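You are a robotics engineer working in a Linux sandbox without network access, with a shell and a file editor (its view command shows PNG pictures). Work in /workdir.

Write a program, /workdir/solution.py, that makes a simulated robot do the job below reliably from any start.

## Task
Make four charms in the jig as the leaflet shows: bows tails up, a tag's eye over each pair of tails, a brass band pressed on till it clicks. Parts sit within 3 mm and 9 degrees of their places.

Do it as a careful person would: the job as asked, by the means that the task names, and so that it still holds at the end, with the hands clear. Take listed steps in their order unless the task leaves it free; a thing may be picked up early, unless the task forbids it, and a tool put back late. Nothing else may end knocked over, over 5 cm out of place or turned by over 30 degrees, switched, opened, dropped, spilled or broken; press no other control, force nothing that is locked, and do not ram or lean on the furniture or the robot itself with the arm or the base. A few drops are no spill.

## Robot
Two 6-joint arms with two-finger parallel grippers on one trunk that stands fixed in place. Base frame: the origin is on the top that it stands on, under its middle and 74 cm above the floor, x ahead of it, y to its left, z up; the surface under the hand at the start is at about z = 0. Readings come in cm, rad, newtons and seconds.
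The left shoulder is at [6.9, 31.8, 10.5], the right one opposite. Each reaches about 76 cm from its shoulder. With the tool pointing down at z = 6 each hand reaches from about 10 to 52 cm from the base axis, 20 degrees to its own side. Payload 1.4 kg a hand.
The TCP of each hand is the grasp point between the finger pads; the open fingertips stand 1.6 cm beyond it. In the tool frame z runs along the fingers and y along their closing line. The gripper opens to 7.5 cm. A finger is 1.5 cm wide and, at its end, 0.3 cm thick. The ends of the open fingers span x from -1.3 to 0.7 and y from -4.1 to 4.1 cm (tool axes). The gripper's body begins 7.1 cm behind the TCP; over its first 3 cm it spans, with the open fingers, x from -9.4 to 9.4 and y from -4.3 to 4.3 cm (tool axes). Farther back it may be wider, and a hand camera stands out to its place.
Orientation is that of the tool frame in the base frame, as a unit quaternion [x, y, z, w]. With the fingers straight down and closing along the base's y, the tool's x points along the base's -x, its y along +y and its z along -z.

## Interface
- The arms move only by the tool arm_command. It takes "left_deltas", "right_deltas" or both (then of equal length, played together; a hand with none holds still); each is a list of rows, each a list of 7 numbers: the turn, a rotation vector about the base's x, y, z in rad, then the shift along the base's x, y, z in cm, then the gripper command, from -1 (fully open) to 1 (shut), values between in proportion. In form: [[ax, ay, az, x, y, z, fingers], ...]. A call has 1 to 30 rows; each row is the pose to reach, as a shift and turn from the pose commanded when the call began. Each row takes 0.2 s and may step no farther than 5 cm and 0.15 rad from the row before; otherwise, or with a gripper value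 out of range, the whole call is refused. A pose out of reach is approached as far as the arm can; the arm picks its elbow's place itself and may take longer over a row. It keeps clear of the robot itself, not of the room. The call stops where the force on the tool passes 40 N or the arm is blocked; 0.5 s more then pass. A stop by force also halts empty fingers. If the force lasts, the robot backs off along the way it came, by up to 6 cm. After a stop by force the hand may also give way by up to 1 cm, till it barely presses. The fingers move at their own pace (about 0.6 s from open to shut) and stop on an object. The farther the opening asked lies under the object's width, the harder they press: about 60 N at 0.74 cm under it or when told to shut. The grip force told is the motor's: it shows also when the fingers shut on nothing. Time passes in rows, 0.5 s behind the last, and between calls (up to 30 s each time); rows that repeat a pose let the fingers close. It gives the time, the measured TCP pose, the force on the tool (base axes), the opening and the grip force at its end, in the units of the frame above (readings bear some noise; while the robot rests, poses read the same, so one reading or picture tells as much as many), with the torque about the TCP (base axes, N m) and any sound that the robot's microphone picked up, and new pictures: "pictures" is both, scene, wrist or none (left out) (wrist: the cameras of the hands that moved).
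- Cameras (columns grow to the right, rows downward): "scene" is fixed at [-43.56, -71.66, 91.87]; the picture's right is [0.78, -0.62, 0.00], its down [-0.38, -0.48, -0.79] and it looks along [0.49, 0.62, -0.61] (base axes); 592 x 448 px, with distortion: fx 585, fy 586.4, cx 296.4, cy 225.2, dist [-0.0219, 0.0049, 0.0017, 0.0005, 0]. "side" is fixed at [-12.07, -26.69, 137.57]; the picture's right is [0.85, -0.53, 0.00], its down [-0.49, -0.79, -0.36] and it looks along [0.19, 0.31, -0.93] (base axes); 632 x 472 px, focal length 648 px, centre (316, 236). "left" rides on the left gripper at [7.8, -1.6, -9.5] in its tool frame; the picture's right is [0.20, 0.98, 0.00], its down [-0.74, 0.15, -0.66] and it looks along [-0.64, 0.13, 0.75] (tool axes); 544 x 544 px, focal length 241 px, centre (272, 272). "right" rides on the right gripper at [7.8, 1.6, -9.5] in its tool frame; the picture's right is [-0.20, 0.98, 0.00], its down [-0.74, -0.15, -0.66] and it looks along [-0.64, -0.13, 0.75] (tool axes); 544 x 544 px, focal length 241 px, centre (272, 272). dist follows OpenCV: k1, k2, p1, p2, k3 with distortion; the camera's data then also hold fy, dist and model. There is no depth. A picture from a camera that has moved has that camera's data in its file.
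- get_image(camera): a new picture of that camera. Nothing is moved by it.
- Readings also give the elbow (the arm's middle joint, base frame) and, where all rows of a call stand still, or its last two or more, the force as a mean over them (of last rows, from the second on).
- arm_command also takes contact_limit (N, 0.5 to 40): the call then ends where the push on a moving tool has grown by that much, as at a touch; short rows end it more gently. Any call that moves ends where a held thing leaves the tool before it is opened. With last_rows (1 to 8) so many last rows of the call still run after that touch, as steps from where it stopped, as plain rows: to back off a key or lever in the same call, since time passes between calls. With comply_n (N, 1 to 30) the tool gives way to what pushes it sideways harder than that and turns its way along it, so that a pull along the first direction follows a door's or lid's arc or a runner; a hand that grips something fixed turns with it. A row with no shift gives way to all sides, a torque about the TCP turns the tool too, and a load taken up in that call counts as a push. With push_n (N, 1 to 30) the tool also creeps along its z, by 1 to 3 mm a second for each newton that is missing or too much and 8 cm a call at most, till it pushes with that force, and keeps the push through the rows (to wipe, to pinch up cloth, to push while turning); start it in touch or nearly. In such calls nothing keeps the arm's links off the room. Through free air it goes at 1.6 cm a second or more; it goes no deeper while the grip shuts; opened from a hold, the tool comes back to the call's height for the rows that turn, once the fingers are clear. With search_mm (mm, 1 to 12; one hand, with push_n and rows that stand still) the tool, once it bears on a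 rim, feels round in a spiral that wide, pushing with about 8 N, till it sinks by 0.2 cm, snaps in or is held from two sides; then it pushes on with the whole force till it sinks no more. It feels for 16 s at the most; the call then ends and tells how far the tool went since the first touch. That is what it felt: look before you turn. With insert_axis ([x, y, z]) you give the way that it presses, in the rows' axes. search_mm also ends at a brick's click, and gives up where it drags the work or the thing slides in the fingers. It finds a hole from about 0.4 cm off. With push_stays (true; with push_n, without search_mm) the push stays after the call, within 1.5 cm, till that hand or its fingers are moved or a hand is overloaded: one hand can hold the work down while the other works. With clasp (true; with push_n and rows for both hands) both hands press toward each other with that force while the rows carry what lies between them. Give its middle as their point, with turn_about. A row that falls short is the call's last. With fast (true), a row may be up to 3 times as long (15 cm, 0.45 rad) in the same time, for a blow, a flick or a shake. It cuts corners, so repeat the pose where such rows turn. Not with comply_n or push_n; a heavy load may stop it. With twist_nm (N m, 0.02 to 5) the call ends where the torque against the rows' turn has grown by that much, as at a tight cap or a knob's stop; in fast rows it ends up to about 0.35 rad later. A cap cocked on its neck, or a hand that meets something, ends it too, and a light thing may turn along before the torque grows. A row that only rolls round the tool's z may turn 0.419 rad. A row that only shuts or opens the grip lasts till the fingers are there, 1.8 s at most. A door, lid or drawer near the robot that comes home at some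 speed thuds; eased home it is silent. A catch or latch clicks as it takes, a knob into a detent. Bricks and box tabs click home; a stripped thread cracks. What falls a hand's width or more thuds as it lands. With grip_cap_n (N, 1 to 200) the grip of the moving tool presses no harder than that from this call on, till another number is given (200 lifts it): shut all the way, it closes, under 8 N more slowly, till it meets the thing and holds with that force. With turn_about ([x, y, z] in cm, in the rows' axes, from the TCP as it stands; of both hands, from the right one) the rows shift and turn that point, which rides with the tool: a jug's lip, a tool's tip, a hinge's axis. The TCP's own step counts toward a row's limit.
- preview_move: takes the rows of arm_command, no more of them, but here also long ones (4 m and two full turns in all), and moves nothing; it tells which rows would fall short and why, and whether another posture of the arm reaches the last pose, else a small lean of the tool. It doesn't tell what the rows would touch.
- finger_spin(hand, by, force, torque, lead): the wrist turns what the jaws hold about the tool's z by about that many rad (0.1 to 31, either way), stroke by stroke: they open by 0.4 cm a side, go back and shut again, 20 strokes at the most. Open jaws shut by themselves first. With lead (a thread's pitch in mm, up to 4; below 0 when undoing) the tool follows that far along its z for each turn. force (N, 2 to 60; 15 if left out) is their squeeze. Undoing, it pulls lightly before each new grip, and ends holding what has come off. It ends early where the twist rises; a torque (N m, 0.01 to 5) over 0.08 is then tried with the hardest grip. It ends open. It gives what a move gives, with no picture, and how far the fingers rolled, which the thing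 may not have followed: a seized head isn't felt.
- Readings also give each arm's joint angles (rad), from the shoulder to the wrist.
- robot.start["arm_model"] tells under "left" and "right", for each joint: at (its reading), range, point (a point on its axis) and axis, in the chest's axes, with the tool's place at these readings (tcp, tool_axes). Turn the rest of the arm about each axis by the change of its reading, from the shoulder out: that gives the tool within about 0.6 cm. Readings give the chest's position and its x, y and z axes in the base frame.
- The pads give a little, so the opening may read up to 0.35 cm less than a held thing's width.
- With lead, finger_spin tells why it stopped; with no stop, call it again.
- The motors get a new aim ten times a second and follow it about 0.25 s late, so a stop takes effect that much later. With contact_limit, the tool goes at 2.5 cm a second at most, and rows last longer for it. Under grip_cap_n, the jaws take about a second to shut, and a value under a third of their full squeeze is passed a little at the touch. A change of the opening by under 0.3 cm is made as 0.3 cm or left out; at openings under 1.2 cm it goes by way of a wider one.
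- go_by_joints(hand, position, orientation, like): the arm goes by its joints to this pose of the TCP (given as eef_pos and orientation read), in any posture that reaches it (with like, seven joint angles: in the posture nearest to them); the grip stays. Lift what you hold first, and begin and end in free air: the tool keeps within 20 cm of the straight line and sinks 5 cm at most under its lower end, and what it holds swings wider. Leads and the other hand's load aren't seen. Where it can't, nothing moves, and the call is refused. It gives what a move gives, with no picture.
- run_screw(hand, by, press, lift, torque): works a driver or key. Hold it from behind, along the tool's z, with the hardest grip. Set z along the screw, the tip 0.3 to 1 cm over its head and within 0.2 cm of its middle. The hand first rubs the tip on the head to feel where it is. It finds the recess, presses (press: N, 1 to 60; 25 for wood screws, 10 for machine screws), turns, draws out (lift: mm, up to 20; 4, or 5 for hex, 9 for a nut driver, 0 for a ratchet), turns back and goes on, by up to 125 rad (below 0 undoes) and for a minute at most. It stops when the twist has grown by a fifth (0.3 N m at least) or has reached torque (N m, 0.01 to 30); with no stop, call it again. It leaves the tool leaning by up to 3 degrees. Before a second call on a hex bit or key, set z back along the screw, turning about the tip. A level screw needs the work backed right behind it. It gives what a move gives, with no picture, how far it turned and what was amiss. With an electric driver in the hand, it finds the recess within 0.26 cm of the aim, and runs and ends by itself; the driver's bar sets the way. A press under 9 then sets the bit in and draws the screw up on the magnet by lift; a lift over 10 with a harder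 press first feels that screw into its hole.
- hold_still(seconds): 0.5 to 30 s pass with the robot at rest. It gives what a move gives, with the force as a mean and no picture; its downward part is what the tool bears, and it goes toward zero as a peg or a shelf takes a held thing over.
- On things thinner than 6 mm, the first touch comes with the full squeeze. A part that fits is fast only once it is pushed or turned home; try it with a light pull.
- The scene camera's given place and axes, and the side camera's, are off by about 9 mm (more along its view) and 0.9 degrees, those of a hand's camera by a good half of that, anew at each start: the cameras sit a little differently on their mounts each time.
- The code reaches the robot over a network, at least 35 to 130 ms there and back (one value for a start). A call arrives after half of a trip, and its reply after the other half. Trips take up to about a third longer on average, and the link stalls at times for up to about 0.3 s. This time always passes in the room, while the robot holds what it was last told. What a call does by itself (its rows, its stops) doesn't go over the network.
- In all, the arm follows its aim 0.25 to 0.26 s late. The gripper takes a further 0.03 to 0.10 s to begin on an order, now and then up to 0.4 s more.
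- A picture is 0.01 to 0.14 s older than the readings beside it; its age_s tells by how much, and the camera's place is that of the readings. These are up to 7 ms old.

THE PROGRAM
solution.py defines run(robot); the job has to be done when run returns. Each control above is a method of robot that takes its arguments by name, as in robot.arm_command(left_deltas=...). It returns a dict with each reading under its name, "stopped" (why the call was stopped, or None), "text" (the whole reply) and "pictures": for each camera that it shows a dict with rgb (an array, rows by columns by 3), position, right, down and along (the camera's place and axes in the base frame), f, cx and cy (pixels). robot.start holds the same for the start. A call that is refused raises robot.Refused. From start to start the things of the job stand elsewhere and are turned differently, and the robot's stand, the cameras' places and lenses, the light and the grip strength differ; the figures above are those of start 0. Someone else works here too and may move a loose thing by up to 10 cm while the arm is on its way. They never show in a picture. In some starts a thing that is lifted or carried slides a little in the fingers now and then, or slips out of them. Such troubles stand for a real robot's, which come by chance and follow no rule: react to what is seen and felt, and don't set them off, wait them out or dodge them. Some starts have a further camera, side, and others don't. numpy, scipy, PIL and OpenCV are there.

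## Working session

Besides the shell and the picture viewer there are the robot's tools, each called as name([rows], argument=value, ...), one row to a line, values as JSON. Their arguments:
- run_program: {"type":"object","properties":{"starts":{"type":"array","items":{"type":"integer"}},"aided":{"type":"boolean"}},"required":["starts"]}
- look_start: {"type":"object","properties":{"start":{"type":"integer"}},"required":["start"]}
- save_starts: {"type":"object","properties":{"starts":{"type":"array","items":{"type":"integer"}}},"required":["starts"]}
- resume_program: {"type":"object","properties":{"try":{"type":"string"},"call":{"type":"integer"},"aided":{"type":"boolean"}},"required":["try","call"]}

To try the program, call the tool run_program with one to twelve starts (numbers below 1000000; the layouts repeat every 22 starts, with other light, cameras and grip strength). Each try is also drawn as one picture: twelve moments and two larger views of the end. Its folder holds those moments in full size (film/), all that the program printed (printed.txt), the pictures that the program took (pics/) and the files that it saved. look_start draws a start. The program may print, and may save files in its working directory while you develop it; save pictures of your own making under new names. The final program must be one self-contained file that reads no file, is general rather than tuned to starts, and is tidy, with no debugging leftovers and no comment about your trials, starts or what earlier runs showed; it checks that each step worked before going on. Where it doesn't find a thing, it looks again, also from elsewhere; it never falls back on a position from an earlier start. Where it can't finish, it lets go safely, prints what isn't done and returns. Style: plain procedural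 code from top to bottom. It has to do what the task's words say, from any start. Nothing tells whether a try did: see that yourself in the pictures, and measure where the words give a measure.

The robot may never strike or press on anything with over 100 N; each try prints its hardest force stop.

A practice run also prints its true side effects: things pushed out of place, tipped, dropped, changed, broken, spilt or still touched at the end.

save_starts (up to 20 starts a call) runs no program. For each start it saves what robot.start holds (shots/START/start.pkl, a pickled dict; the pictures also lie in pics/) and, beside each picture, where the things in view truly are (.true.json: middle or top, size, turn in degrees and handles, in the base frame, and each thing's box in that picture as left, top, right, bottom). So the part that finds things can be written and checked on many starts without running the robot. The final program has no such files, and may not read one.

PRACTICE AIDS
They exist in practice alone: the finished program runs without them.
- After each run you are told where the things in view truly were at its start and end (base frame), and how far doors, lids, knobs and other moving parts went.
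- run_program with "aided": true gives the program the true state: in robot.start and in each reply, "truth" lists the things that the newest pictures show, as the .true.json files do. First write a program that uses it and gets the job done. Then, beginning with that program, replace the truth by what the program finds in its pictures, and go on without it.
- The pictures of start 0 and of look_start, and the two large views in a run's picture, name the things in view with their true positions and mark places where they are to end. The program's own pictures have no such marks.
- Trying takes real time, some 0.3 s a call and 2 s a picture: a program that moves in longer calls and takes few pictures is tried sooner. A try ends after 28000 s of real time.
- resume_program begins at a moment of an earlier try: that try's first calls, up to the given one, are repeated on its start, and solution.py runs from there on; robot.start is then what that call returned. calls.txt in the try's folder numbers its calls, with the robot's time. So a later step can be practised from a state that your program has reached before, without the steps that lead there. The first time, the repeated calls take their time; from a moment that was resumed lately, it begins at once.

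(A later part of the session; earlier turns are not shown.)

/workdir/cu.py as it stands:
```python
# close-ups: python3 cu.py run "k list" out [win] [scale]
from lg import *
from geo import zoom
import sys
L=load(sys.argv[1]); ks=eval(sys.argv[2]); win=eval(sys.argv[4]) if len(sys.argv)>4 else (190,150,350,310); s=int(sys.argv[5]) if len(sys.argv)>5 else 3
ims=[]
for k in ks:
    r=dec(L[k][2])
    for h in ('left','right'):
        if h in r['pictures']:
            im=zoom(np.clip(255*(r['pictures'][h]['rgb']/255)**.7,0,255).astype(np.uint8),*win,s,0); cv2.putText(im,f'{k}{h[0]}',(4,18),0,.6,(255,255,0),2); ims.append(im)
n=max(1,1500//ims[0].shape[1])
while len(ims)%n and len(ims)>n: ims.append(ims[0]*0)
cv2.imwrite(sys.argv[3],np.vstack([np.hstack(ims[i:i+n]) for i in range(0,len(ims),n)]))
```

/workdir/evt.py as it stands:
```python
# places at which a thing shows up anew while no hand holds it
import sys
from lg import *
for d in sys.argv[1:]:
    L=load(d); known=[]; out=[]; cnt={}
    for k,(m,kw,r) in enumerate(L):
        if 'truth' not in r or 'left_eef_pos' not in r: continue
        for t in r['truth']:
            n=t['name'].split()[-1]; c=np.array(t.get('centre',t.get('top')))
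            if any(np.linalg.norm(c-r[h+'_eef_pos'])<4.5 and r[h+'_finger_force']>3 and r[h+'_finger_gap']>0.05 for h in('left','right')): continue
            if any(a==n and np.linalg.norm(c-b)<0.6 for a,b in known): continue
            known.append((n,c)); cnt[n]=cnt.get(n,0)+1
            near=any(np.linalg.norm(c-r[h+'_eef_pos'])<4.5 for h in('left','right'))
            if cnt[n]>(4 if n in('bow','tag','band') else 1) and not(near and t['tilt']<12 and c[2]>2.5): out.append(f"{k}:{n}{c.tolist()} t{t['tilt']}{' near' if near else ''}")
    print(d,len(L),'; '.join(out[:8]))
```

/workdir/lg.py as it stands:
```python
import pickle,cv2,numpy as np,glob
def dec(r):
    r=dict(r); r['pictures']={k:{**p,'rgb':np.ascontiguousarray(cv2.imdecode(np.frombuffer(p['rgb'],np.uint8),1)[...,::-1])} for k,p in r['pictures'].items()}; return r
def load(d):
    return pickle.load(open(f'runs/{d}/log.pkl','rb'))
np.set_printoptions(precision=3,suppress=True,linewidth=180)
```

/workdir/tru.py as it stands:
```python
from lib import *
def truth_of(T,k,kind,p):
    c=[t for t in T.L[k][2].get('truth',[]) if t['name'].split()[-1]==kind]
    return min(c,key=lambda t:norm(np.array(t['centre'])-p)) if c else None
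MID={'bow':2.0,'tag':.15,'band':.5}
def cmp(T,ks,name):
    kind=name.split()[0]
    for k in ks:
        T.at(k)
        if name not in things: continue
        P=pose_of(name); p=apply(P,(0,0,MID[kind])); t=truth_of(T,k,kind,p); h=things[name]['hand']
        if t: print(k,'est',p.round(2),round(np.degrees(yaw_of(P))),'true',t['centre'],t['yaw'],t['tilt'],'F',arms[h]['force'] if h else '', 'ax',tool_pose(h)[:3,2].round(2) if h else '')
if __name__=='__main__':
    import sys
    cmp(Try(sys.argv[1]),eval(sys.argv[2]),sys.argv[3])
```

run_program(starts=[0,10,14,15,16,17,18,19,20,21], aided=true)

```text
start 0: the program ran to its end; ended at 375 s after 283 calls; force stops 0; side effects: none; picture: runs/012_start0/film.png
truly, at the start (base frame, cm): stiff-tailed bow middle [15.5, 41.3, 2.8], turned -50.0 degrees; blank tag middle [17.6, -4.5, 2.0], turned -32.0 degrees; stiff-tailed bow middle [20.0, 35.8, 2.8], turned -50.0 degrees; blank tag middle [15.3, -8.3, 2.0], turned -32.0 degrees; stiff-tailed bow middle [20.4, 45.4, 2.8], turned -50.0 degrees; blank tag middle [12.9, -12.0, 2.0], turned -32.0 degrees; stiff-tailed bow middle [25.0, 39.9, 2.8], turned -50.0 degrees; blank tag middle [10.6, -15.7, 2.0], turned -32.0 degrees; brass crimp band middle [33.8, -7.3, 0.5], turned 39.0 degrees; brass crimp band middle [26.2, -7.4, 1.3], turned -97.0 degrees; brass crimp band middle [39.4, 14.2, 0.5], turned 19.0 degrees; brass crimp band middle [37.3, 3.7, 0.5], turned 178.0 degrees; bow holder middle [20.2, 40.6, 0.8], turned -50.0 degrees; box of crimp bands middle [63.6, -29.0, 4.0], turned -96.0 degrees; tag rest middle [16.7, -11.7, 0.9], turned -122.0 degrees
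truly, at the end (base frame, cm): stiff-tailed bow middle [26.9, 5.2, 2.8], turned -90.0 degrees; blank tag middle [25.0, 24.8, 2.8], turned 0.0 degrees; stiff-tailed bow middle [26.9, 11.7, 2.8], turned -90.0 degrees; blank tag middle [25.0, 18.4, 2.8], turned -1.0 degrees; stiff-tailed bow middle [26.9, 24.9, 2.8], turned -90.0 degrees; blank tag middle [25.0, 11.7, 2.8], turned 0.0 degrees; stiff-tailed bow middle [26.9, 18.3, 2.8], turned -90.0 degrees; blank tag middle [25.1, 5.1, 2.8], turned 0.0 degrees; brass crimp band middle [26.9, 5.2, 3.5], turned -25.0 degrees; brass crimp band middle [26.9, 24.9, 3.5], turned 50.0 degrees; brass crimp band middle [26.9, 11.7, 3.5], turned 162.0 degrees; bow holder middle [20.2, 40.6, 0.8], turned -50.0 degrees; tag rest middle [16.7, -11.7, 0.9], turned -122.0 degrees; dish middle [27.1, -86.0, 1.3], turned 0.0 degrees
calls 284 real 1499 cpu 26

start 10: the program ran to its end; ended at 244 s after 180 calls; force stops 0; side effects: none; picture: runs/012_start10/film.png
truly, at the start (base frame, cm): stiff-tailed bow middle [7.6, 59.5, 2.8], turned -68.0 degrees; blank tag middle [10.4, 1.4, 2.0], turned 2.0 degrees; stiff-tailed bow middle [10.3, 52.8, 2.8], turned -68.0 degrees; blank tag middle [10.5, -3.0, 2.0], turned 2.0 degrees; stiff-tailed bow middle [13.5, 61.9, 2.8], turned -68.0 degrees; blank tag middle [10.7, -7.4, 2.0], turned 2.0 degrees; stiff-tailed bow middle [16.2, 55.2, 2.8], turned -68.0 degrees; blank tag middle [10.8, -11.8, 2.0], turned 2.0 degrees; brass crimp band middle [26.5, -18.7, 0.5], turned 49.0 degrees; brass crimp band middle [28.6, 4.3, 0.5], turned 0.0 degrees; brass crimp band middle [22.2, 7.7, 0.5], turned -84.0 degrees; brass crimp band middle [18.8, -20.6, 0.5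], turned -126.0 degrees; leaflet middle [45.3, 18.9, 13.3], turned -86.0 degrees; box of crimp bands middle [53.6, -19.0, 4.0], turned -96.0 degrees; bow holder middle [11.9, 57.3, 0.8], turned -68.0 degrees; tag rest middle [13.6, -5.1, 0.9], turned -88.0 degrees
truly, at the end (base frame, cm): stiff-tailed bow middle [16.9, 34.9, 2.8], turned 89.0 degrees; blank tag middle [10.4, 1.4, 2.0], turned 2.0 degrees; stiff-tailed bow middle [16.9, 15.1, 2.8], turned -90.0 degrees; blank tag middle [10.5, -3.0, 2.0], turned 2.0 degrees; stiff-tailed bow middle [16.9, 21.6, 2.8], turned -90.0 degrees; blank tag middle [15.0, 21.7, 2.8], turned 0.0 degrees; stiff-tailed bow middle [16.9, 28.3, 2.8], turned -89.0 degrees; blank tag middle [15.0, 15.1, 2.8], turned 0.0 degrees; brass crimp band middle [26.5, -18.7, 0.5], turned 49.0 degrees; brass crimp band middle [16.9, 21.6, 3.5], turned 44.0 degrees; brass crimp band middle [16.9, 15.1, 3.5], turned -38.0 degrees; brass crimp band middle [18.8, -20.6, 0.5], turned -126.0 degrees; bow holder middle [11.9, 57.3, 0.8], turned -69.0 degrees; dish middle [17.1, -76.0, 1.3], turned 0.0 degrees; tape measure middle [3.6, -77.2, 0.9], turned -90.0 degrees; leaflet middle [45.3, 18.9, 13.3], turned -86.0 degrees
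31 NOPLAN tag 0 ['tag 5', 'tag 6', 'tag 7', 'tag 8']
Not done: charm 1 has no tag.
88 NOPLAN tag 1 ['tag 5', 'tag 6', 'tag 7', 'tag 8']
Not done: charm 2 has no tag.
calls 181 real 999 cpu 19

start 14: the program ran to its end; ended at 301 s after 220 calls; force stops 0; side effects: none; picture: runs/012_start14/film.png
truly, at the start (base frame, cm): stiff-tailed bow middle [11.4, 51.9, 2.8], turned -108.0 degrees; blank tag middle [14.2, -5.1, 2.0], turned -20.0 degrees; stiff-tailed bow middle [9.2, 45.0, 2.8], turned -108.0 degrees; blank tag middle [12.7, -9.2, 2.0], turned -20.0 degrees; stiff-tailed bow middle [17.5, 49.9, 2.8], turned -108.0 degrees; blank tag middle [11.2, -13.4, 2.0], turned -20.0 degrees; stiff-tailed bow middle [15.3, 43.1, 2.8], turned -108.0 degrees; blank tag middle [9.7, -17.5, 2.0], turned -20.0 degrees; brass crimp band middle [9.2, 17.9, 0.5], turned -40.0 degrees; brass crimp band middle [15.7, -15.7, 1.3], turned 126.0 degrees; brass crimp band middle [19.5, -4.9, 1.3], turned -20.0 degrees; brass crimp band middle [32.6, 16.9, 0.5], turned -68.0 degrees; leaflet middle [49.0, 20.7, 13.3], turned -96.0 degrees; box of crimp bands middle [58.6, -24.0, 4.0], turned -96.0 degrees; tag rest middle [14.8, -12.3, 0.9], turned -110.0 degrees; bow holder middle [13.4, 47.5, 0.8], turned -108.0 degrees
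truly, at the end (base frame, cm): stiff-tailed bow middle [21.9, 10.1, 2.8], turned 90.0 degrees; blank tag middle [20.0, 23.3, 2.8], turned 0.0 degrees; stiff-tailed bow middle [21.9, 16.7, 2.8], turned 90.0 degrees; blank tag middle [20.0, 16.7, 2.8], turned 0.0 degrees; stiff-tailed bow middle [21.9, 23.2, 2.8], turned -90.0 degrees; blank tag middle [20.0, 10.1, 2.8], turned 0.0 degrees; stiff-tailed bow middle [21.9, 29.9, 2.8], turned -89.0 degrees; blank tag middle [9.7, -17.5, 2.0], turned -20.0 degrees; brass crimp band middle [21.9, 10.1, 3.5], turned -26.0 degrees; brass crimp band middle [15.7, -15.7, 1.3], turned 126.0 degrees; brass crimp band middle [21.9, 16.7, 3.5], turned 43.0 degrees; brass crimp band middle [21.9, 23.2, 3.5], turned -23.0 degrees; bow holder middle [13.4, 47.5, 0.8], turned -108.0 degrees; tape measure middle [8.6, -82.2, 0.9], turned -90.0 degrees; dish middle [22.1, -81.0, 1.3], turned 0.0 degrees; tag rest middle [14.8, -12.3, 0.9], turned -110.0 degrees
30 NOPLAN tag 0 ['tag 5', 'tag 6', 'tag 7', 'tag 8']
Not done: charm 1 has no tag.
calls 221 real 1214 cpu 21

start 15: the program ran to its end; ended at 399 s after 306 calls; force stops 0; side effects: none; picture: runs/012_start15/film.png
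truly, at the start (base frame, cm): stiff-tailed bow middle [11.8, 19.1, 2.8], turned -127.0 degrees; blank tag middle [22.2, -27.4, 2.0], turned -1.0 degrees; stiff-tailed bow middle [7.4, 13.4, 2.8], turned -127.0 degrees; blank tag middle [22.1, -31.8, 2.0], turned -1.0 degrees; stiff-tailed bow middle [16.9, 15.2, 2.8], turned -127.0 degrees; blank tag middle [22.0, -36.2, 2.0], turned -1.0 degrees; stiff-tailed bow middle [12.5, 9.5, 2.8], turned -127.0 degrees; blank tag middle [21.9, -40.6, 2.0], turned -1.0 degrees; brass crimp band middle [32.7, -14.3, 0.5], turned 95.0 degrees; brass crimp band middle [40.7, -39.1, 0.5], turned 13.0 degrees; brass crimp band middle [38.4, -26.0, 0.5], turned -61.0 degrees; brass crimp band middle [34.5, 2.0, 0.5], turned -2.0 degrees; tag rest middle [25.1, -34.1, 0.9], turned -91.0 degrees; red cord cone middle [63.6, 37.0, 8.4], turned -90.0 degrees; leaflet middle [58.1, -8.5, 13.3], turned -91.0 degrees; box of crimp bands middle [63.6, -49.0, 4.0], turned -96.0 degrees
truly, at the end (base frame, cm): stiff-tailed bow middle [26.9, -14.9, 2.8], turned 89.0 degrees; blank tag middle [25.0, -8.3, 2.8], turned -1.0 degrees; stiff-tailed bow middle [26.9, -8.3, 2.8], turned -90.0 degrees; blank tag middle [25.0, -1.7, 2.8], turned 0.0 degrees; stiff-tailed bow middle [26.9, 4.9, 2.8], turned -90.0 degrees; blank tag middle [25.0, -14.9, 2.8], turned 0.0 degrees; stiff-tailed bow middle [26.9, -1.6, 2.8], turned -90.0 degrees; blank tag middle [25.0, 4.9, 2.8], turned 1.0 degrees; brass crimp band middle [26.9, 4.9, 3.5], turned 67.0 degrees; brass crimp band middle [26.9, -1.6, 3.5], turned 42.0 degrees; brass crimp band middle [26.9, -8.3, 3.5], turned -47.0 degrees; brass crimp band middle [26.9, -14.9, 3.5], turned 40.0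 degrees; tag rest middle [25.1, -34.1, 0.9], turned -91.0 degrees; bow holder middle [12.1, 14.2, 0.8], turned -127.0 degrees; red cord cone middle [63.6, 37.0, 8.4], turned -90.0 degrees
54 UNSEEN band 9 4.0
54 TROUBLE band 9 the band has moved 2.2
59 GONE band 9 [ 32.059 -14.339   0.   ]
59 TROUBLE band 9 the band is not where it was 2.2
274 UNSEEN band 12 1.8
274 TROUBLE band 12 the band has moved 2.05
calls 307 real 1656 cpu 27

start 16: the program ran to its end; ended at 192 s after 139 calls; force stops 0; side effects: none; picture: runs/012_start16/film.png
truly, at the start (base frame, cm): stiff-tailed bow middle [12.4, 19.6, 2.8], turned -127.0 degrees; blank tag middle [19.1, -39.7, 2.0], turned -7.0 degrees; stiff-tailed bow middle [8.1, 13.8, 2.8], turned -127.0 degrees; blank tag middle [18.6, -44.1, 2.0], turned -7.0 degrees; stiff-tailed bow middle [17.5, 15.7, 2.8], turned -127.0 degrees; blank tag middle [18.0, -48.4, 2.0], turned -7.0 degrees; stiff-tailed bow middle [13.2, 10.0, 2.8], turned -127.0 degrees; blank tag middle [17.5, -52.8, 2.0], turned -7.0 degrees; brass crimp band middle [28.6, -18.8, 1.3], turned -165.0 degrees; brass crimp band middle [33.8, -42.8, 0.5], turned 34.0 degrees; brass crimp band middle [34.6, -50.5, 0.5], turned -27.0 degrees; brass crimp band middle [34.7, -23.3, 0.5], turned 178.0 degrees; leaflet middle [52.2, -26.8, 13.3], turned -99.0 degrees; red cord cone middle [63.6, 27.0, 8.4], turned -90.0 degrees; tag rest middle [21.3, -46.6, 0.9], turned -97.0 degrees; bow holder middle [12.8, 14.8, 0.8], turned -127.0 degrees
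truly, at the end (base frame, cm): stiff-tailed bow middle [12.4, 19.6, 2.8], turned -127.0 degrees; blank tag middle [25.1, -5.1, 2.8], turned -1.0 degrees; stiff-tailed bow middle [26.9, -18.3, 2.8], turned -89.0 degrees; blank tag middle [18.6, -44.1, 2.0], turned -7.0 degrees; stiff-tailed bow middle [26.9, -5.0, 2.8], turned -90.0 degrees; blank tag middle [18.0, -48.4, 2.0], turned -7.0 degrees; stiff-tailed bow middle [26.9, -11.8, 2.8], turned 90.0 degrees; blank tag middle [17.5, -52.8, 2.0], turned -7.0 degrees; brass crimp band middle [28.6, -18.8, 1.3], turned -165.0 degrees; brass crimp band middle [33.8, -42.8, 0.5], turned 34.0 degrees; brass crimp band middle [34.6, -50.5, 0.5], turned -27.0 degrees; brass crimp band middle [26.9, -5.0, 3.5], turned 175.0 degrees; bow holder middle [12.8, 14.8, 0.8], turned -127.0 degrees; red cord cone middle [63.6, 27.0, 8.4], turned -90.0 degrees
23 BLOCKED bow 3 0 [-0.061 -0.1    0.663] 4.336808689942018e-19 4.336808689942018e-19
33 BLOCKED bow 3 0 [-0.087  0.032  0.824] 4.336808689942018e-19 4.336808689942018e-19
43 BLOCKED bow 3 0 [-0.086  0.112  0.797] 4.336808689942018e-19 4.336808689942018e-19
136 MOVED holder
136 TROUBLE bow 1 the bow is not where it was 1.33
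Traceback (most recent call last):
  File "solution.py", line 1194, in run
    try: _run(rec)
         ~~~~^^^^^
  File "solution.py", line 1160, in run
    if station not in failed and not fit_part(kind, station):
                                     ~~~~~~~~^^^^^^^^^^^^^^^
  File "solution.py", line 1130, in fit_part
    pick(name, plan)
    ~~~~^^^^^^^^^^^^
  File "solution.py", line 1039, in pick
    require(find_again(hand, name), f'the {kind} is not where it was')
            ~~~~~~~~~~^^^^^^^^^^^^
  File "solution.py", line 1008, in find_again
    view, seen = look(hand)
                 ~~~~^^^^^^
  File "solution.py", line 955, in look
    near = [name for name in FIXTURES if norm(pose_of(name)[:2, 3] - tool_pose(hand)[:2, 3]) < 30]
                                              ~~~~~~~^^^^^^
  File "solution.py", line 339, in pose_of
    thing = things[name]
            ~~~~~~^^^^^^
KeyError: 'holder'

calls 140 real 781 cpu 15

start 17: the program ran to its end; ended at 389 s after 283 calls; force stops 0; side effects: none; picture: runs/012_start17/film.png
truly, at the start (base frame, cm): stiff-tailed bow middle [15.8, 50.7, 2.8], turned -121.0 degrees; blank tag middle [23.6, -6.9, 2.0], turned 0.0 degrees; stiff-tailed bow middle [12.1, 44.6, 2.8], turned -121.0 degrees; blank tag middle [23.6, -11.3, 2.0], turned 0.0 degrees; stiff-tailed bow middle [21.3, 47.5, 2.8], turned -121.0 degrees; blank tag middle [23.6, -15.7, 2.0], turned 0.0 degrees; stiff-tailed bow middle [17.6, 41.3, 2.8], turned -121.0 degrees; blank tag middle [23.6, -20.1, 2.0], turned 0.0 degrees; brass crimp band middle [28.7, -0.7, 0.5], turned -35.0 degrees; brass crimp band middle [13.6, -21.0, 0.5], turned -34.0 degrees; brass crimp band middle [32.4, -8.4, 1.3], turned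 -92.0 degrees; brass crimp band middle [16.8, -11.1, 0.5], turned -162.0 degrees; bow holder middle [16.7, 46.0, 0.8], turned -121.0 degrees; tag rest middle [26.6, -13.5, 0.9], turned -90.0 degrees; box of crimp bands middle [63.6, -29.0, 4.0], turned -96.0 degrees; leaflet middle [49.6, 12.7, 13.3], turned -80.0 degrees
truly, at the end (base frame, cm): stiff-tailed bow middle [26.9, 5.1, 2.8], turned 90.0 degrees; blank tag middle [25.1, 24.9, 2.8], turned 0.0 degrees; stiff-tailed bow middle [26.9, 18.2, 2.8], turned 90.0 degrees; blank tag middle [25.0, 18.2, 2.8], turned 0.0 degrees; stiff-tailed bow middle [26.9, 11.7, 2.8], turned -90.0 degrees; blank tag middle [25.0, 5.0, 2.8], turned -1.0 degrees; stiff-tailed bow middle [26.9, 24.9, 2.8], turned -90.0 degrees; blank tag middle [25.0, 11.7, 2.8], turned -1.0 degrees; brass crimp band middle [26.9, 24.9, 3.5], turned 26.0 degrees; brass crimp band middle [26.9, 5.1, 3.5], turned -56.0 degrees; brass crimp band middle [26.9, 18.2, 3.5], turned -41.0 degrees; brass crimp band middle [26.9, 11.7, 3.5], turned -35.0 degrees; bow holder middle [16.7, 46.0, 0.8], turned -121.0 degrees; tag rest middle [26.6, -13.5, 0.9], turned -90.0 degrees; tape measure middle [13.6, -87.2, 0.9], turned -90.0 degrees; dish middle [27.1, -86.0, 1.3], turned 0.0 degrees
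calls 284 real 1479 cpu 25

start 18: the program ran to its end; ended at 388 s after 277 calls; force stops 0; side effects: none; picture: runs/012_start18/film.png
truly, at the start (base frame, cm): stiff-tailed bow middle [19.8, 36.3, 2.8], turned -107.0 degrees; blank tag middle [34.2, -18.1, 2.0], turned -16.0 degrees; stiff-tailed bow middle [17.7, 29.4, 2.8], turned -107.0 degrees; blank tag middle [33.0, -22.3, 2.0], turned -16.0 degrees; stiff-tailed bow middle [25.9, 34.4, 2.8], turned -107.0 degrees; blank tag middle [31.8, -26.5, 2.0], turned -16.0 degrees; stiff-tailed bow middle [23.8, 27.5, 2.8], turned -107.0 degrees; blank tag middle [30.6, -30.8, 2.0], turned -16.0 degrees; brass crimp band middle [30.0, -12.4, 0.5], turned 81.0 degrees; brass crimp band middle [25.9, -9.2, 1.3], turned 10.0 degrees; brass crimp band middle [16.2, 11.2, 0.5], turned 9.0 degrees; brass crimp band middle [17.6, -21.2, 0.5], turned 174.0 degrees; tag rest middle [35.3, -25.2, 0.9], turned -106.0 degrees; leaflet middle [49.9, 12.3, 13.3], turned -107.0 degrees; bow holder middle [21.8, 31.9, 0.8], turned -107.0 degrees; box of crimp bands middle [63.6, -39.0, 4.0], turned -96.0 degrees
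truly, at the end (base frame, cm): stiff-tailed bow middle [26.9, 1.7, 2.8], turned -90.0 degrees; blank tag middle [25.1, -4.9, 2.8], turned 0.0 degrees; stiff-tailed bow middle [26.9, -4.9, 2.8], turned 90.0 degrees; blank tag middle [25.0, 1.7, 2.8], turned 0.0 degrees; stiff-tailed bow middle [26.9, 14.9, 2.8], turned -90.0 degrees; blank tag middle [25.0, 8.3, 2.8], turned -1.0 degrees; stiff-tailed bow middle [26.9, 8.2, 2.8], turned -90.0 degrees; blank tag middle [25.0, 14.9, 2.8], turned -1.0 degrees; brass crimp band middle [26.9, 1.7, 3.5], turned 37.0 degrees; brass crimp band middle [26.9, 8.2, 3.5], turned 143.0 degrees; brass crimp band middle [26.9, 14.9, 3.5], turned 54.0 degrees; brass crimp band middle [26.9, -4.9, 3.5], turned -170.0 degrees; bow holder middle [21.8, 31.9, 0.8], turned -107.0 degrees; tag rest middle [35.3, -25.2, 0.9], turned -106.0 degrees
117 UNSEEN bow 2 4.0
119 UNSEEN bow 2 0
calls 278 real 1476 cpu 26

start 19: the program ran to its end; ended at 433 s after 334 calls; force stops 0; side effects: none; picture: runs/012_start19/film.png
truly, at the start (base frame, cm): stiff-tailed bow middle [17.8, 44.1, 2.8], turned -80.0 degrees; blank tag middle [28.6, -10.3, 2.0], turned 6.0 degrees; stiff-tailed bow middle [19.1, 37.0, 2.8], turned -80.0 degrees; blank tag middle [29.1, -14.7, 2.0], turned 6.0 degrees; stiff-tailed bow middle [24.1, 45.2, 2.8], turned -80.0 degrees; blank tag middle [29.6, -19.1, 2.0], turned 6.0 degrees; stiff-tailed bow middle [25.4, 38.1, 2.8], turned -80.0 degrees; blank tag middle [30.0, -23.5, 2.0], turned 6.0 degrees; brass crimp band middle [8.6, -11.1, 0.5], turned 46.0 degrees; brass crimp band middle [25.3, 11.0, 1.3], turned -69.0 degrees; brass crimp band middle [32.7, -4.5, 0.5], turned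 -102.0 degrees; brass crimp band middle [24.2, 7.8, 1.3], turned 162.0 degrees; leaflet middle [49.4, 26.8, 13.3], turned -86.0 degrees; tag rest middle [32.3, -16.6, 0.9], turned -84.0 degrees; box of crimp bands middle [63.6, -29.0, 4.0], turned -96.0 degrees; bow holder middle [21.6, 41.1, 0.8], turned -80.0 degrees
truly, at the end (base frame, cm): stiff-tailed bow middle [26.9, 11.7, 2.8], turned -90.0 degrees; blank tag middle [25.0, 18.3, 2.8], turned 0.0 degrees; stiff-tailed bow middle [26.9, 5.0, 2.8], turned -90.0 degrees; blank tag middle [25.1, 4.8, 3.3], turned 8.0 degrees; stiff-tailed bow middle [26.9, 18.3, 2.8], turned -90.0 degrees; blank tag middle [25.1, 5.0, 2.8], turned -1.0 degrees; stiff-tailed bow middle [26.9, 24.9, 2.8], turned -90.0 degrees; blank tag middle [25.0, 11.7, 2.8], turned 0.0 degrees; brass crimp band middle [8.6, -11.1, 0.5], turned 46.0 degrees; brass crimp band middle [25.3, 11.0, 1.3], turned -69.0 degrees; brass crimp band middle [26.9, 18.3, 3.5], turned 17.0 degrees; brass crimp band middle [26.9, 11.7, 3.5], turned -82.0 degrees; bow holder middle [21.6, 41.0, 0.8], turned -80.0 degrees; tag rest middle [32.3, -16.6, 0.9], turned -84.0 degrees; leaflet middle [49.4, 26.8, 13.3], turned -86.0 degrees; dish middle [27.1, -86.0, 1.3], turned 0.0 degrees
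28 NOPLAN tag 0 ['tag 5', 'tag 6', 'tag 7', 'tag 8']
Not done: charm 1 has no tag.
140 BLOCKED tag 7 1.0 [0.071 0.269 0.922] 0.018585100874675402 -0.13108548224090788
148 BLOCKED tag 7 1.0 [-0.061  0.198  0.996] -0.1661811488391107 -0.18279914734464825
158 BLOCKED tag 7 0.4 [-0.095 -0.141  0.597] -0.18482378273682032 -0.1820120318242568
165 BLOCKED tag 7 0.4 [0.058 0.01  0.612] -0.18281597769482422 -0.17772445750066798
174 BLOCKED tag 7 0.4 [ 0.094 -0.022  0.607] -0.18496640811327777 -0.17838539937039394
180 BLOCKED tag 7 1.0 [0.017 0.339 0.886] -0.18024551145237974 -0.20694819362758624
188 BLOCKED tag 7 0.4 [0.056 0.057 0.778] -0.229810304124143 -0.22258400641481152
189 TROUBLE tag 7 the tag does not go in 1.71
211 BLOCKED tag 6 0 [-0.077  0.036  0.809] 0.02515432345242561 -0.07876113059177546
220 BLOCKED tag 6 1.0 [0.085 0.135 0.664] 0.035184041083673366 -0.07133697062039288
228 BLOCKED tag 6 0.4 [-0.173 -0.068  0.801] -0.08869781430139821 -0.1667078072080815
235 BLOCKED tag 6 0.4 [-0.164 -0.045  0.668] -0.09279867155104993 -0.14294615879394926
242 BLOCKED tag 6 1.0 [-0.184 -0.054  0.279] -0.09520504094354093 -0.2346680285569601
251 BLOCKED tag 6 1.0 [-0.025  0.286  0.634] -0.08903222493375217 -0.14751733886243942
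259 BLOCKED tag 6 1.0 [-0.214 -0.005  0.607] -0.13935037566497366 -0.326214787643147
260 TROUBLE tag 6 the tag does not go in 1.71
264 NOPLAN tag 3 []
Not done: charm 4 has no tag.
300 TROUBLE band 11 the fingers missed the band 0.0
calls 335 real 1939 cpu 31

start 20: the program ran to its end; ended at 396 s after 288 calls; force stops 0; side effects: none; picture: runs/012_start20/film.png
truly, at the start (base frame, cm): stiff-tailed bow middle [14.0, 46.1, 2.8], turned -56.0 degrees; blank tag middle [19.5, -5.7, 2.0], turned -13.0 degrees; stiff-tailed bow middle [18.0, 40.1, 2.8], turned -56.0 degrees; blank tag middle [18.5, -10.0, 2.0], turned -13.0 degrees; stiff-tailed bow middle [19.3, 49.7, 2.8], turned -56.0 degrees; blank tag middle [17.5, -14.2, 2.0], turned -13.0 degrees; stiff-tailed bow middle [23.3, 43.7, 2.8], turned -56.0 degrees; blank tag middle [16.5, -18.5, 2.0], turned -13.0 degrees; brass crimp band middle [40.6, 8.1, 0.5], turned 35.0 degrees; brass crimp band middle [35.2, -13.7, 0.5], turned -104.0 degrees; brass crimp band middle [30.7, -32.7, 0.5], turned -2.0 degrees; brass crimp band middle [12.5, 15.9, 0.5], turned -166.0 degrees; box of crimp bands middle [63.6, -29.0, 4.0], turned -96.0 degrees; tag rest middle [20.9, -12.8, 0.9], turned -103.0 degrees; bow holder middle [18.6, 44.9, 0.8], turned -56.0 degrees; leaflet middle [54.4, 5.2, 13.3], turned -91.0 degrees
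truly, at the end (base frame, cm): stiff-tailed bow middle [26.9, 11.7, 2.8], turned -90.0 degrees; blank tag middle [25.1, 24.9, 2.8], turned 1.0 degrees; stiff-tailed bow middle [26.9, 5.1, 2.8], turned -90.0 degrees; blank tag middle [25.0, 18.3, 2.8], turned 0.0 degrees; stiff-tailed bow middle [26.9, 18.3, 2.8], turned -90.0 degrees; blank tag middle [25.1, 11.7, 2.8], turned 1.0 degrees; stiff-tailed bow middle [26.9, 24.9, 2.8], turned -90.0 degrees; blank tag middle [25.0, 5.1, 2.8], turned -1.0 degrees; brass crimp band middle [26.9, 24.9, 3.5], turned 106.0 degrees; brass crimp band middle [26.9, 18.3, 3.5], turned -58.0 degrees; brass crimp band middle [26.9, 11.7, 3.5], turned 41.0 degrees; brass crimp band middle [26.9, 5.1, 3.5], turned -136.0 degrees; bow holder middle [18.6, 44.9, 0.8], turned -56.0 degrees; tag rest middle [20.9, -12.8, 0.9], turned -103.0 degrees; dish middle [27.1, -86.0, 1.3], turned 0.0 degrees
calls 289 real 1532 cpu 25

start 21: the program ran to its end; ended at 290 s after 220 calls; force stops 0; side effects: none; picture: runs/012_start21/film.png
truly, at the start (base frame, cm): stiff-tailed bow middle [12.5, 48.0, 2.8], turned -66.0 degrees; blank tag middle [26.7, -10.5, 2.0], turned 13.0 degrees; stiff-tailed bow middle [15.4, 41.5, 2.8], turned -66.0 degrees; blank tag middle [27.7, -14.8, 2.0], turned 13.0 degrees; stiff-tailed bow middle [18.3, 50.6, 2.8], turned -66.0 degrees; blank tag middle [28.7, -19.1, 2.0], turned 13.0 degrees; stiff-tailed bow middle [21.3, 44.1, 2.8], turned -66.0 degrees; blank tag middle [29.8, -23.4, 2.0], turned 13.0 degrees; brass crimp band middle [19.6, 12.3, 0.6], turned 92.0 degrees; brass crimp band middle [12.5, 21.2, 0.5], turned 179.0 degrees; brass crimp band middle [13.9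, 11.1, 0.5], turned -69.0 degrees; brass crimp band middle [15.6, -24.7, 0.5], turned 139.0 degrees; leaflet middle [46.4, 22.6, 13.3], turned -89.0 degrees; tag rest middle [31.1, -16.2, 0.9], turned -77.0 degrees; bow holder middle [16.9, 46.0, 0.8], turned -66.0 degrees; box of crimp bands middle [63.6, -29.0, 4.0], turned -96.0 degrees
truly, at the end (base frame, cm): stiff-tailed bow middle [26.9, 11.7, 2.8], turned -90.0 degrees; blank tag middle [25.0, 18.3, 2.8], turned 1.0 degrees; stiff-tailed bow middle [26.9, 5.1, 2.8], turned -90.0 degrees; blank tag middle [27.7, -14.8, 2.0], turned 13.0 degrees; stiff-tailed bow middle [26.9, 18.4, 2.8], turned -90.0 degrees; blank tag middle [25.0, 5.1, 2.8], turned 0.0 degrees; stiff-tailed bow middle [26.9, 24.9, 2.8], turned -90.0 degrees; blank tag middle [25.0, 11.7, 2.8], turned -1.0 degrees; brass crimp band middle [23.9, 15.6, 1.4], turned -94.0 degrees; brass crimp band middle [12.5, 21.2, 0.5], turned 179.0 degrees; brass crimp band middle [13.9, 11.1, 0.5], turned -69.0 degrees; brass crimp band middle [15.6, -24.7, 0.5], turned 139.0 degrees; tag rest middle [31.1, -16.2, 0.9], turned -77.0 degrees; tape measure middle [13.6, -87.2, 0.9], turned -90.0 degrees; dish middle [27.1, -86.0, 1.3], turned 0.0 degrees
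NOPLAN tag 0 ['tag 5', 'tag 6', 'tag 7', 'tag 8']
Not done: charm 1 has no tag.
171 BLOCKED band 12 1.1 [-0.037 -0.021  0.758] -6.220395113640664e-20 -6.220395113640664e-20
177 BLOCKED band 12 1.1 [-0.05   0.003  0.748] -6.220395113640664e-20 -6.220395113640664e-20
186 BLOCKED band 12 1.1 [ 0.006 -0.047  0.738] -6.220395113640664e-20 -6.220395113640664e-20
193 BLOCKED band 12 1.1 [-0.115 -0.001  0.739] -6.220395113640664e-20 -6.220395113640664e-20
199 BLOCKED band 12 1.1 [0.03  0.041 0.759] -6.220395113640664e-20 -6.220395113640664e-20
206 BLOCKED band 12 1.1 [-0.025  0.129  0.746] -6.220395113640664e-20 -6.220395113640664e-20
211 BLOCKED band 12 1.1 [-0.04  -0.168  0.747] -6.220395113640664e-20 -6.220395113640664e-20
212 TROUBLE band 12 the band does not go in 1.04
218 TROUBLE band 9 the arm was stopped 2.24
Traceback (most recent call last):
  File "solution.py", line 1130, in fit_part
    pick(name, plan)
    ~~~~^^^^^^^^^^^^
  File "solution.py", line 1041, in pick
    seen = servo(hand, lambda: shift(z=height) @ pose_of(name) @ G, [name], tolerance, tries)
  File "solution.py", line 975, in servo
    move(hand, goal_of())
    ~~~~^^^^^^^^^^^^^^^^^
  File "solution.py", line 965, in move
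    play({hand: line_path(hand, forward(hand, arm['q'] + change + lag), step)}, pictures='wrist', **options)
    ~~~~^^^^^^^^^^^^^^^^^^^^^^^^^^^^^^^^^^^^^^^^^^^^^^^^^^^^^^^^^^^^^^^^^^^^^^^^^^^^^^^^^^^^^^^^^^^^^^^^^^^^
  File "solution.py", line 140, in play
    raise RuntimeError('the arm was stopped')
RuntimeError: the arm was stopped

During handling of the above exception, another exception occurred:

Traceback (most recent call last):
  File "solution.py", line 1194, in run
    try: _run(rec)
         ~~~~^^^^^
  File "solution.py", line 1160, in run
    if station not in failed and not fit_part(kind, station):
                                     ~~~~~~~~^^^^^^^^^^^^^^^
  File "solution.py", line 1148, in fit_part
    rise(hand)
    ~~~~^^^^^^
  File "solution.py", line 991, in rise
    move(hand, shift(z=2.2) @ start, 0.8)
    ~~~~^^^^^^^^^^^^^^^^^^^^^^^^^^^^^^^^^
  File "solution.py", line 965, in move
    play({hand: line_path(hand, forward(hand, arm['q'] + change + lag), step)}, pictures='wrist', **options)
    ~~~~^^^^^^^^^^^^^^^^^^^^^^^^^^^^^^^^^^^^^^^^^^^^^^^^^^^^^^^^^^^^^^^^^^^^^^^^^^^^^^^^^^^^^^^^^^^^^^^^^^^^
  File "solution.py", line 140, in play
    raise RuntimeError('the arm was stopped')
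RuntimeError: the arm was stopped

calls 221 real 1129 cpu 22
```

```bash
cd /workdir; python3 evt.py $(ls runs | grep ^012_) | cut -c1-260; python3 tru.py 012_start19 "range(128,150)" "tag 7" | cut -c1-170; python3 tru.py 012_start16 "[16,17,18,19,20,21,22,23,32,33,42,43,44,48,49,50,51]" "bow 3" | cut -c1-170
```

```text
012_start0 284 
012_start10 181 
012_start14 221 
012_start15 307 54:band[32.7, -15.3, 0.5] t0; 55:band[32.6, -20.9, 0.5] t0
012_start16 140 
012_start17 284 
012_start18 278 
012_start19 335 
012_start20 289 
012_start21 221 213:band[23.9, 15.6, 1.4] t90
128 est [ 28.9  -18.77   1.99] 6 true [29.6, -19.1, 2.0] 6.0 0 F  ax 
129 est [ 28.9  -18.77   1.98] 7 true [29.6, -19.1, 2.0] 6.0 0 F  ax 
130 est [ 28.91 -18.76   1.98] 7 true [29.6, -19.1, 2.0] 6.0 0 F  ax 
131 est [ 28.91 -18.76   1.97] 6 true [29.6, -19.1, 2.0] 6.0 0 F  ax 
132 est [ 28.91 -18.75   1.97] 7 true [29.6, -19.1, 2.0] 6.0 0 F [0.8 0.9 2.7] ax [-0.01  0.   -1.  ]
133 est [ 28.81 -18.81   3.98] 7 true [29.5, -19.1, 3.9] 6.0 0 F [-0.2 -0.1 -1.1] ax [-0.01 -0.   -1.  ]
134 est [ 28.92 -18.9    9.71] 7 true [29.5, -19.1, 9.7] 6.0 0 F [1.9 1.5 0.3] ax [-0.01 -0.   -1.  ]
135 est [24.57  5.29  9.15] 0 true [25.2, 5.0, 9.2] 0.0 1 F [-3.  -6.9 -2. ] ax [-0.   -0.01 -1.  ]
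136 est [24.29  5.51  6.11] 0 true [25.0, 5.2, 6.2] 0.0 1 F [-2.2 -2.3 -0.3] ax [-0.   -0.01 -1.  ]
137 est [24.21  5.45  5.14] 0 true [24.9, 5.2, 5.2] 0.0 1 F [0.7 1.  0.9] ax [-0. -0. -1.]
138 est [24.29  5.6   4.88] 0 true [25.0, 5.3, 4.9] 0.0 1 F [-1.2  0.5  0.9] ax [ 0.01  0.   -1.  ]
139 est [24.31  5.62  4.79] 0 true [25.0, 5.3, 4.8] 0.0 2 F [-0.4  0.6  1.1] ax [ 0.01  0.01 -1.  ]
140 est [24.33  5.68  4.42] 0 true [25.0, 5.4, 4.4] 0.0 10 F [-1.6 -1.6  1.2] ax [ 0.    0.02 -1.  ]
141 est [24.14  5.65  5.55] 0 true [25.0, 5.3, 5.5] 0.0 11 F [2.  3.  0.7] ax [-0.    0.01 -1.  ]
142 est [24.5   5.25  5.92] 7 true [25.2, 4.9, 5.9] 7.0 12 F [-5.  -7.2 -2.3] ax [ 0. -0. -1.]
143 est [24.4   5.31  5.81] 7 true [25.1, 5.0, 5.8] 7.0 12 F [3.  3.8 0.8] ax [ 0.   -0.01 -1.  ]
144 est [24.27  5.29  4.58] 7 true [25.0, 5.0, 4.6] 7.0 12 F [2.9 3.1 0.7] ax [ 0. -0. -1.]
145 est [24.27  5.38  4.86] 7 true [25.0, 5.1, 4.9] 7.0 12 F [-3.  -6.3 -1.2] ax [-0. -0. -1.]
146 est [24.33  5.49  4.59] 7 true [25.1, 5.2, 4.6] 7.0 12 F [1.1 1.6 2. ] ax [ 0.  0. -1.]
147 est [24.29  5.53  4.49] 7 true [25.0, 5.2, 4.5] 7.0 12 F [1.1 0.1 0.9] ax [ 0.    0.01 -1.  ]
148 est [24.21  5.59  4.39] 7 true [24.9, 5.3, 4.4] 7.0 13 F [-0.4  0.4  5.3] ax [ 0.    0.02 -1.  ]
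149 est [24.1   5.44  5.17] 7 true [24.9, 5.2, 5.0] 7.0 13 F [ 1.   1.8 -1.4] ax [-0.01  0.01 -1.  ]
16 est [16.41 15.78  4.91] -35 true [17.5, 15.8, 4.9] -127.0 1 F [-1.1 -0.5 -4.1] ax [ 0.    0.02 -1.  ]
17 est [16.34 15.64  8.96] -35 true [17.4, 15.7, 9.0] -127.0 1 F [-0.2  0.8 -2.2] ax [ 0.    0.02 -1.  ]
18 est [26.88 -4.58  8.99] 2 true [27.7, -4.6, 9.2] -90.0 1 F [-3.1  6.6 -2.5] ax [ 0.   -0.01 -1.  ]
19 est [26.64 -4.58  4.74] 2 true [27.5, -4.6, 4.9] -90.0 1 F [ 1.9 -2.6  1. ] ax [-0.  0. -1.]
20 est [26.72 -4.6   3.92] 2 true [27.5, -4.7, 4.1] -90.0 1 F [ 1.6 -1.7 -0.1] ax [ 0.  0. -1.]
21 est [26.7  -4.7   3.48] 2 true [27.5, -4.7, 3.7] -90.0 1 F [ 0.7 -1.3  2.7] ax [ 0. -0. -1.]
22 est [26.83 -4.64  3.47] 2 true [27.5, -4.7, 3.7] -90.0 1 F [-0.1 -0.1  4.8] ax [ 0. -0. -1.]
23 est [26.64 -4.75  3.46] 2 true [27.5, -4.7, 3.7] -90.0 1 F [ 1.7 -2.1  5.9] ax [ 0.   -0.01 -1.  ]
32 est [26.38 -4.49  3.61] 9 true [26.9, -5.1, 3.6] -83.0 1 F [-3.8  5.4  1.4] ax [ 0. -0. -1.]
33 est [26.37 -4.48  3.61] 9 true [26.9, -5.1, 3.6] -83.0 1 F [ 1.7 -1.9  5.9] ax [ 0.01 -0.01 -1.  ]
42 est [26.37 -4.38  3.6 ] -5 true [26.9, -5.0, 3.6] -97.0 1 F [ 2.  -4.   5.1] ax [ 0.  0. -1.]
43 est [26.34 -4.36  3.58] -5 true [26.9, -5.0, 3.5] -96.0 1 F [ 2.  -2.4  6. ] ax [ 0.01 -0.01 -1.  ]
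44 est [26.44 -4.44  4.91] -5 true [27.0, -5.1, 4.8] -96.0 2 F [-1.6  1.6 -0.6] ax [ 0.01 -0.01 -1.  ]
48 est [26.31 -4.53  3.51] 2 true [26.8, -5.2, 3.5] -89.0 1 F [ 1.8 -3.2  2.4] ax [ 0.01 -0.   -1.  ]
49 est [26.35 -4.48  3.05] 2 true [26.9, -5.1, 3.0] -89.0 1 F [-3.9  4.1 -0.2] ax [-0. -0. -1.]
50 est [26.35 -4.51  2.86] 2 true [26.9, -5.2, 2.8] -89.0 1 F [ 0.3 -0.4  1.4] ax [-0. -0. -1.]
51 est [26.49 -4.49  2.79] 2 true [26.9, -5.1, 2.8] -90.0 0 F  ax 
```

```bash
cd /workdir && python3 cu.py 012_start19 "[131,133,134,135,136,137,138,139,140,141,157,158]" v/a.png "(210,160,335,285)" 3
```

```text
(no output)
```

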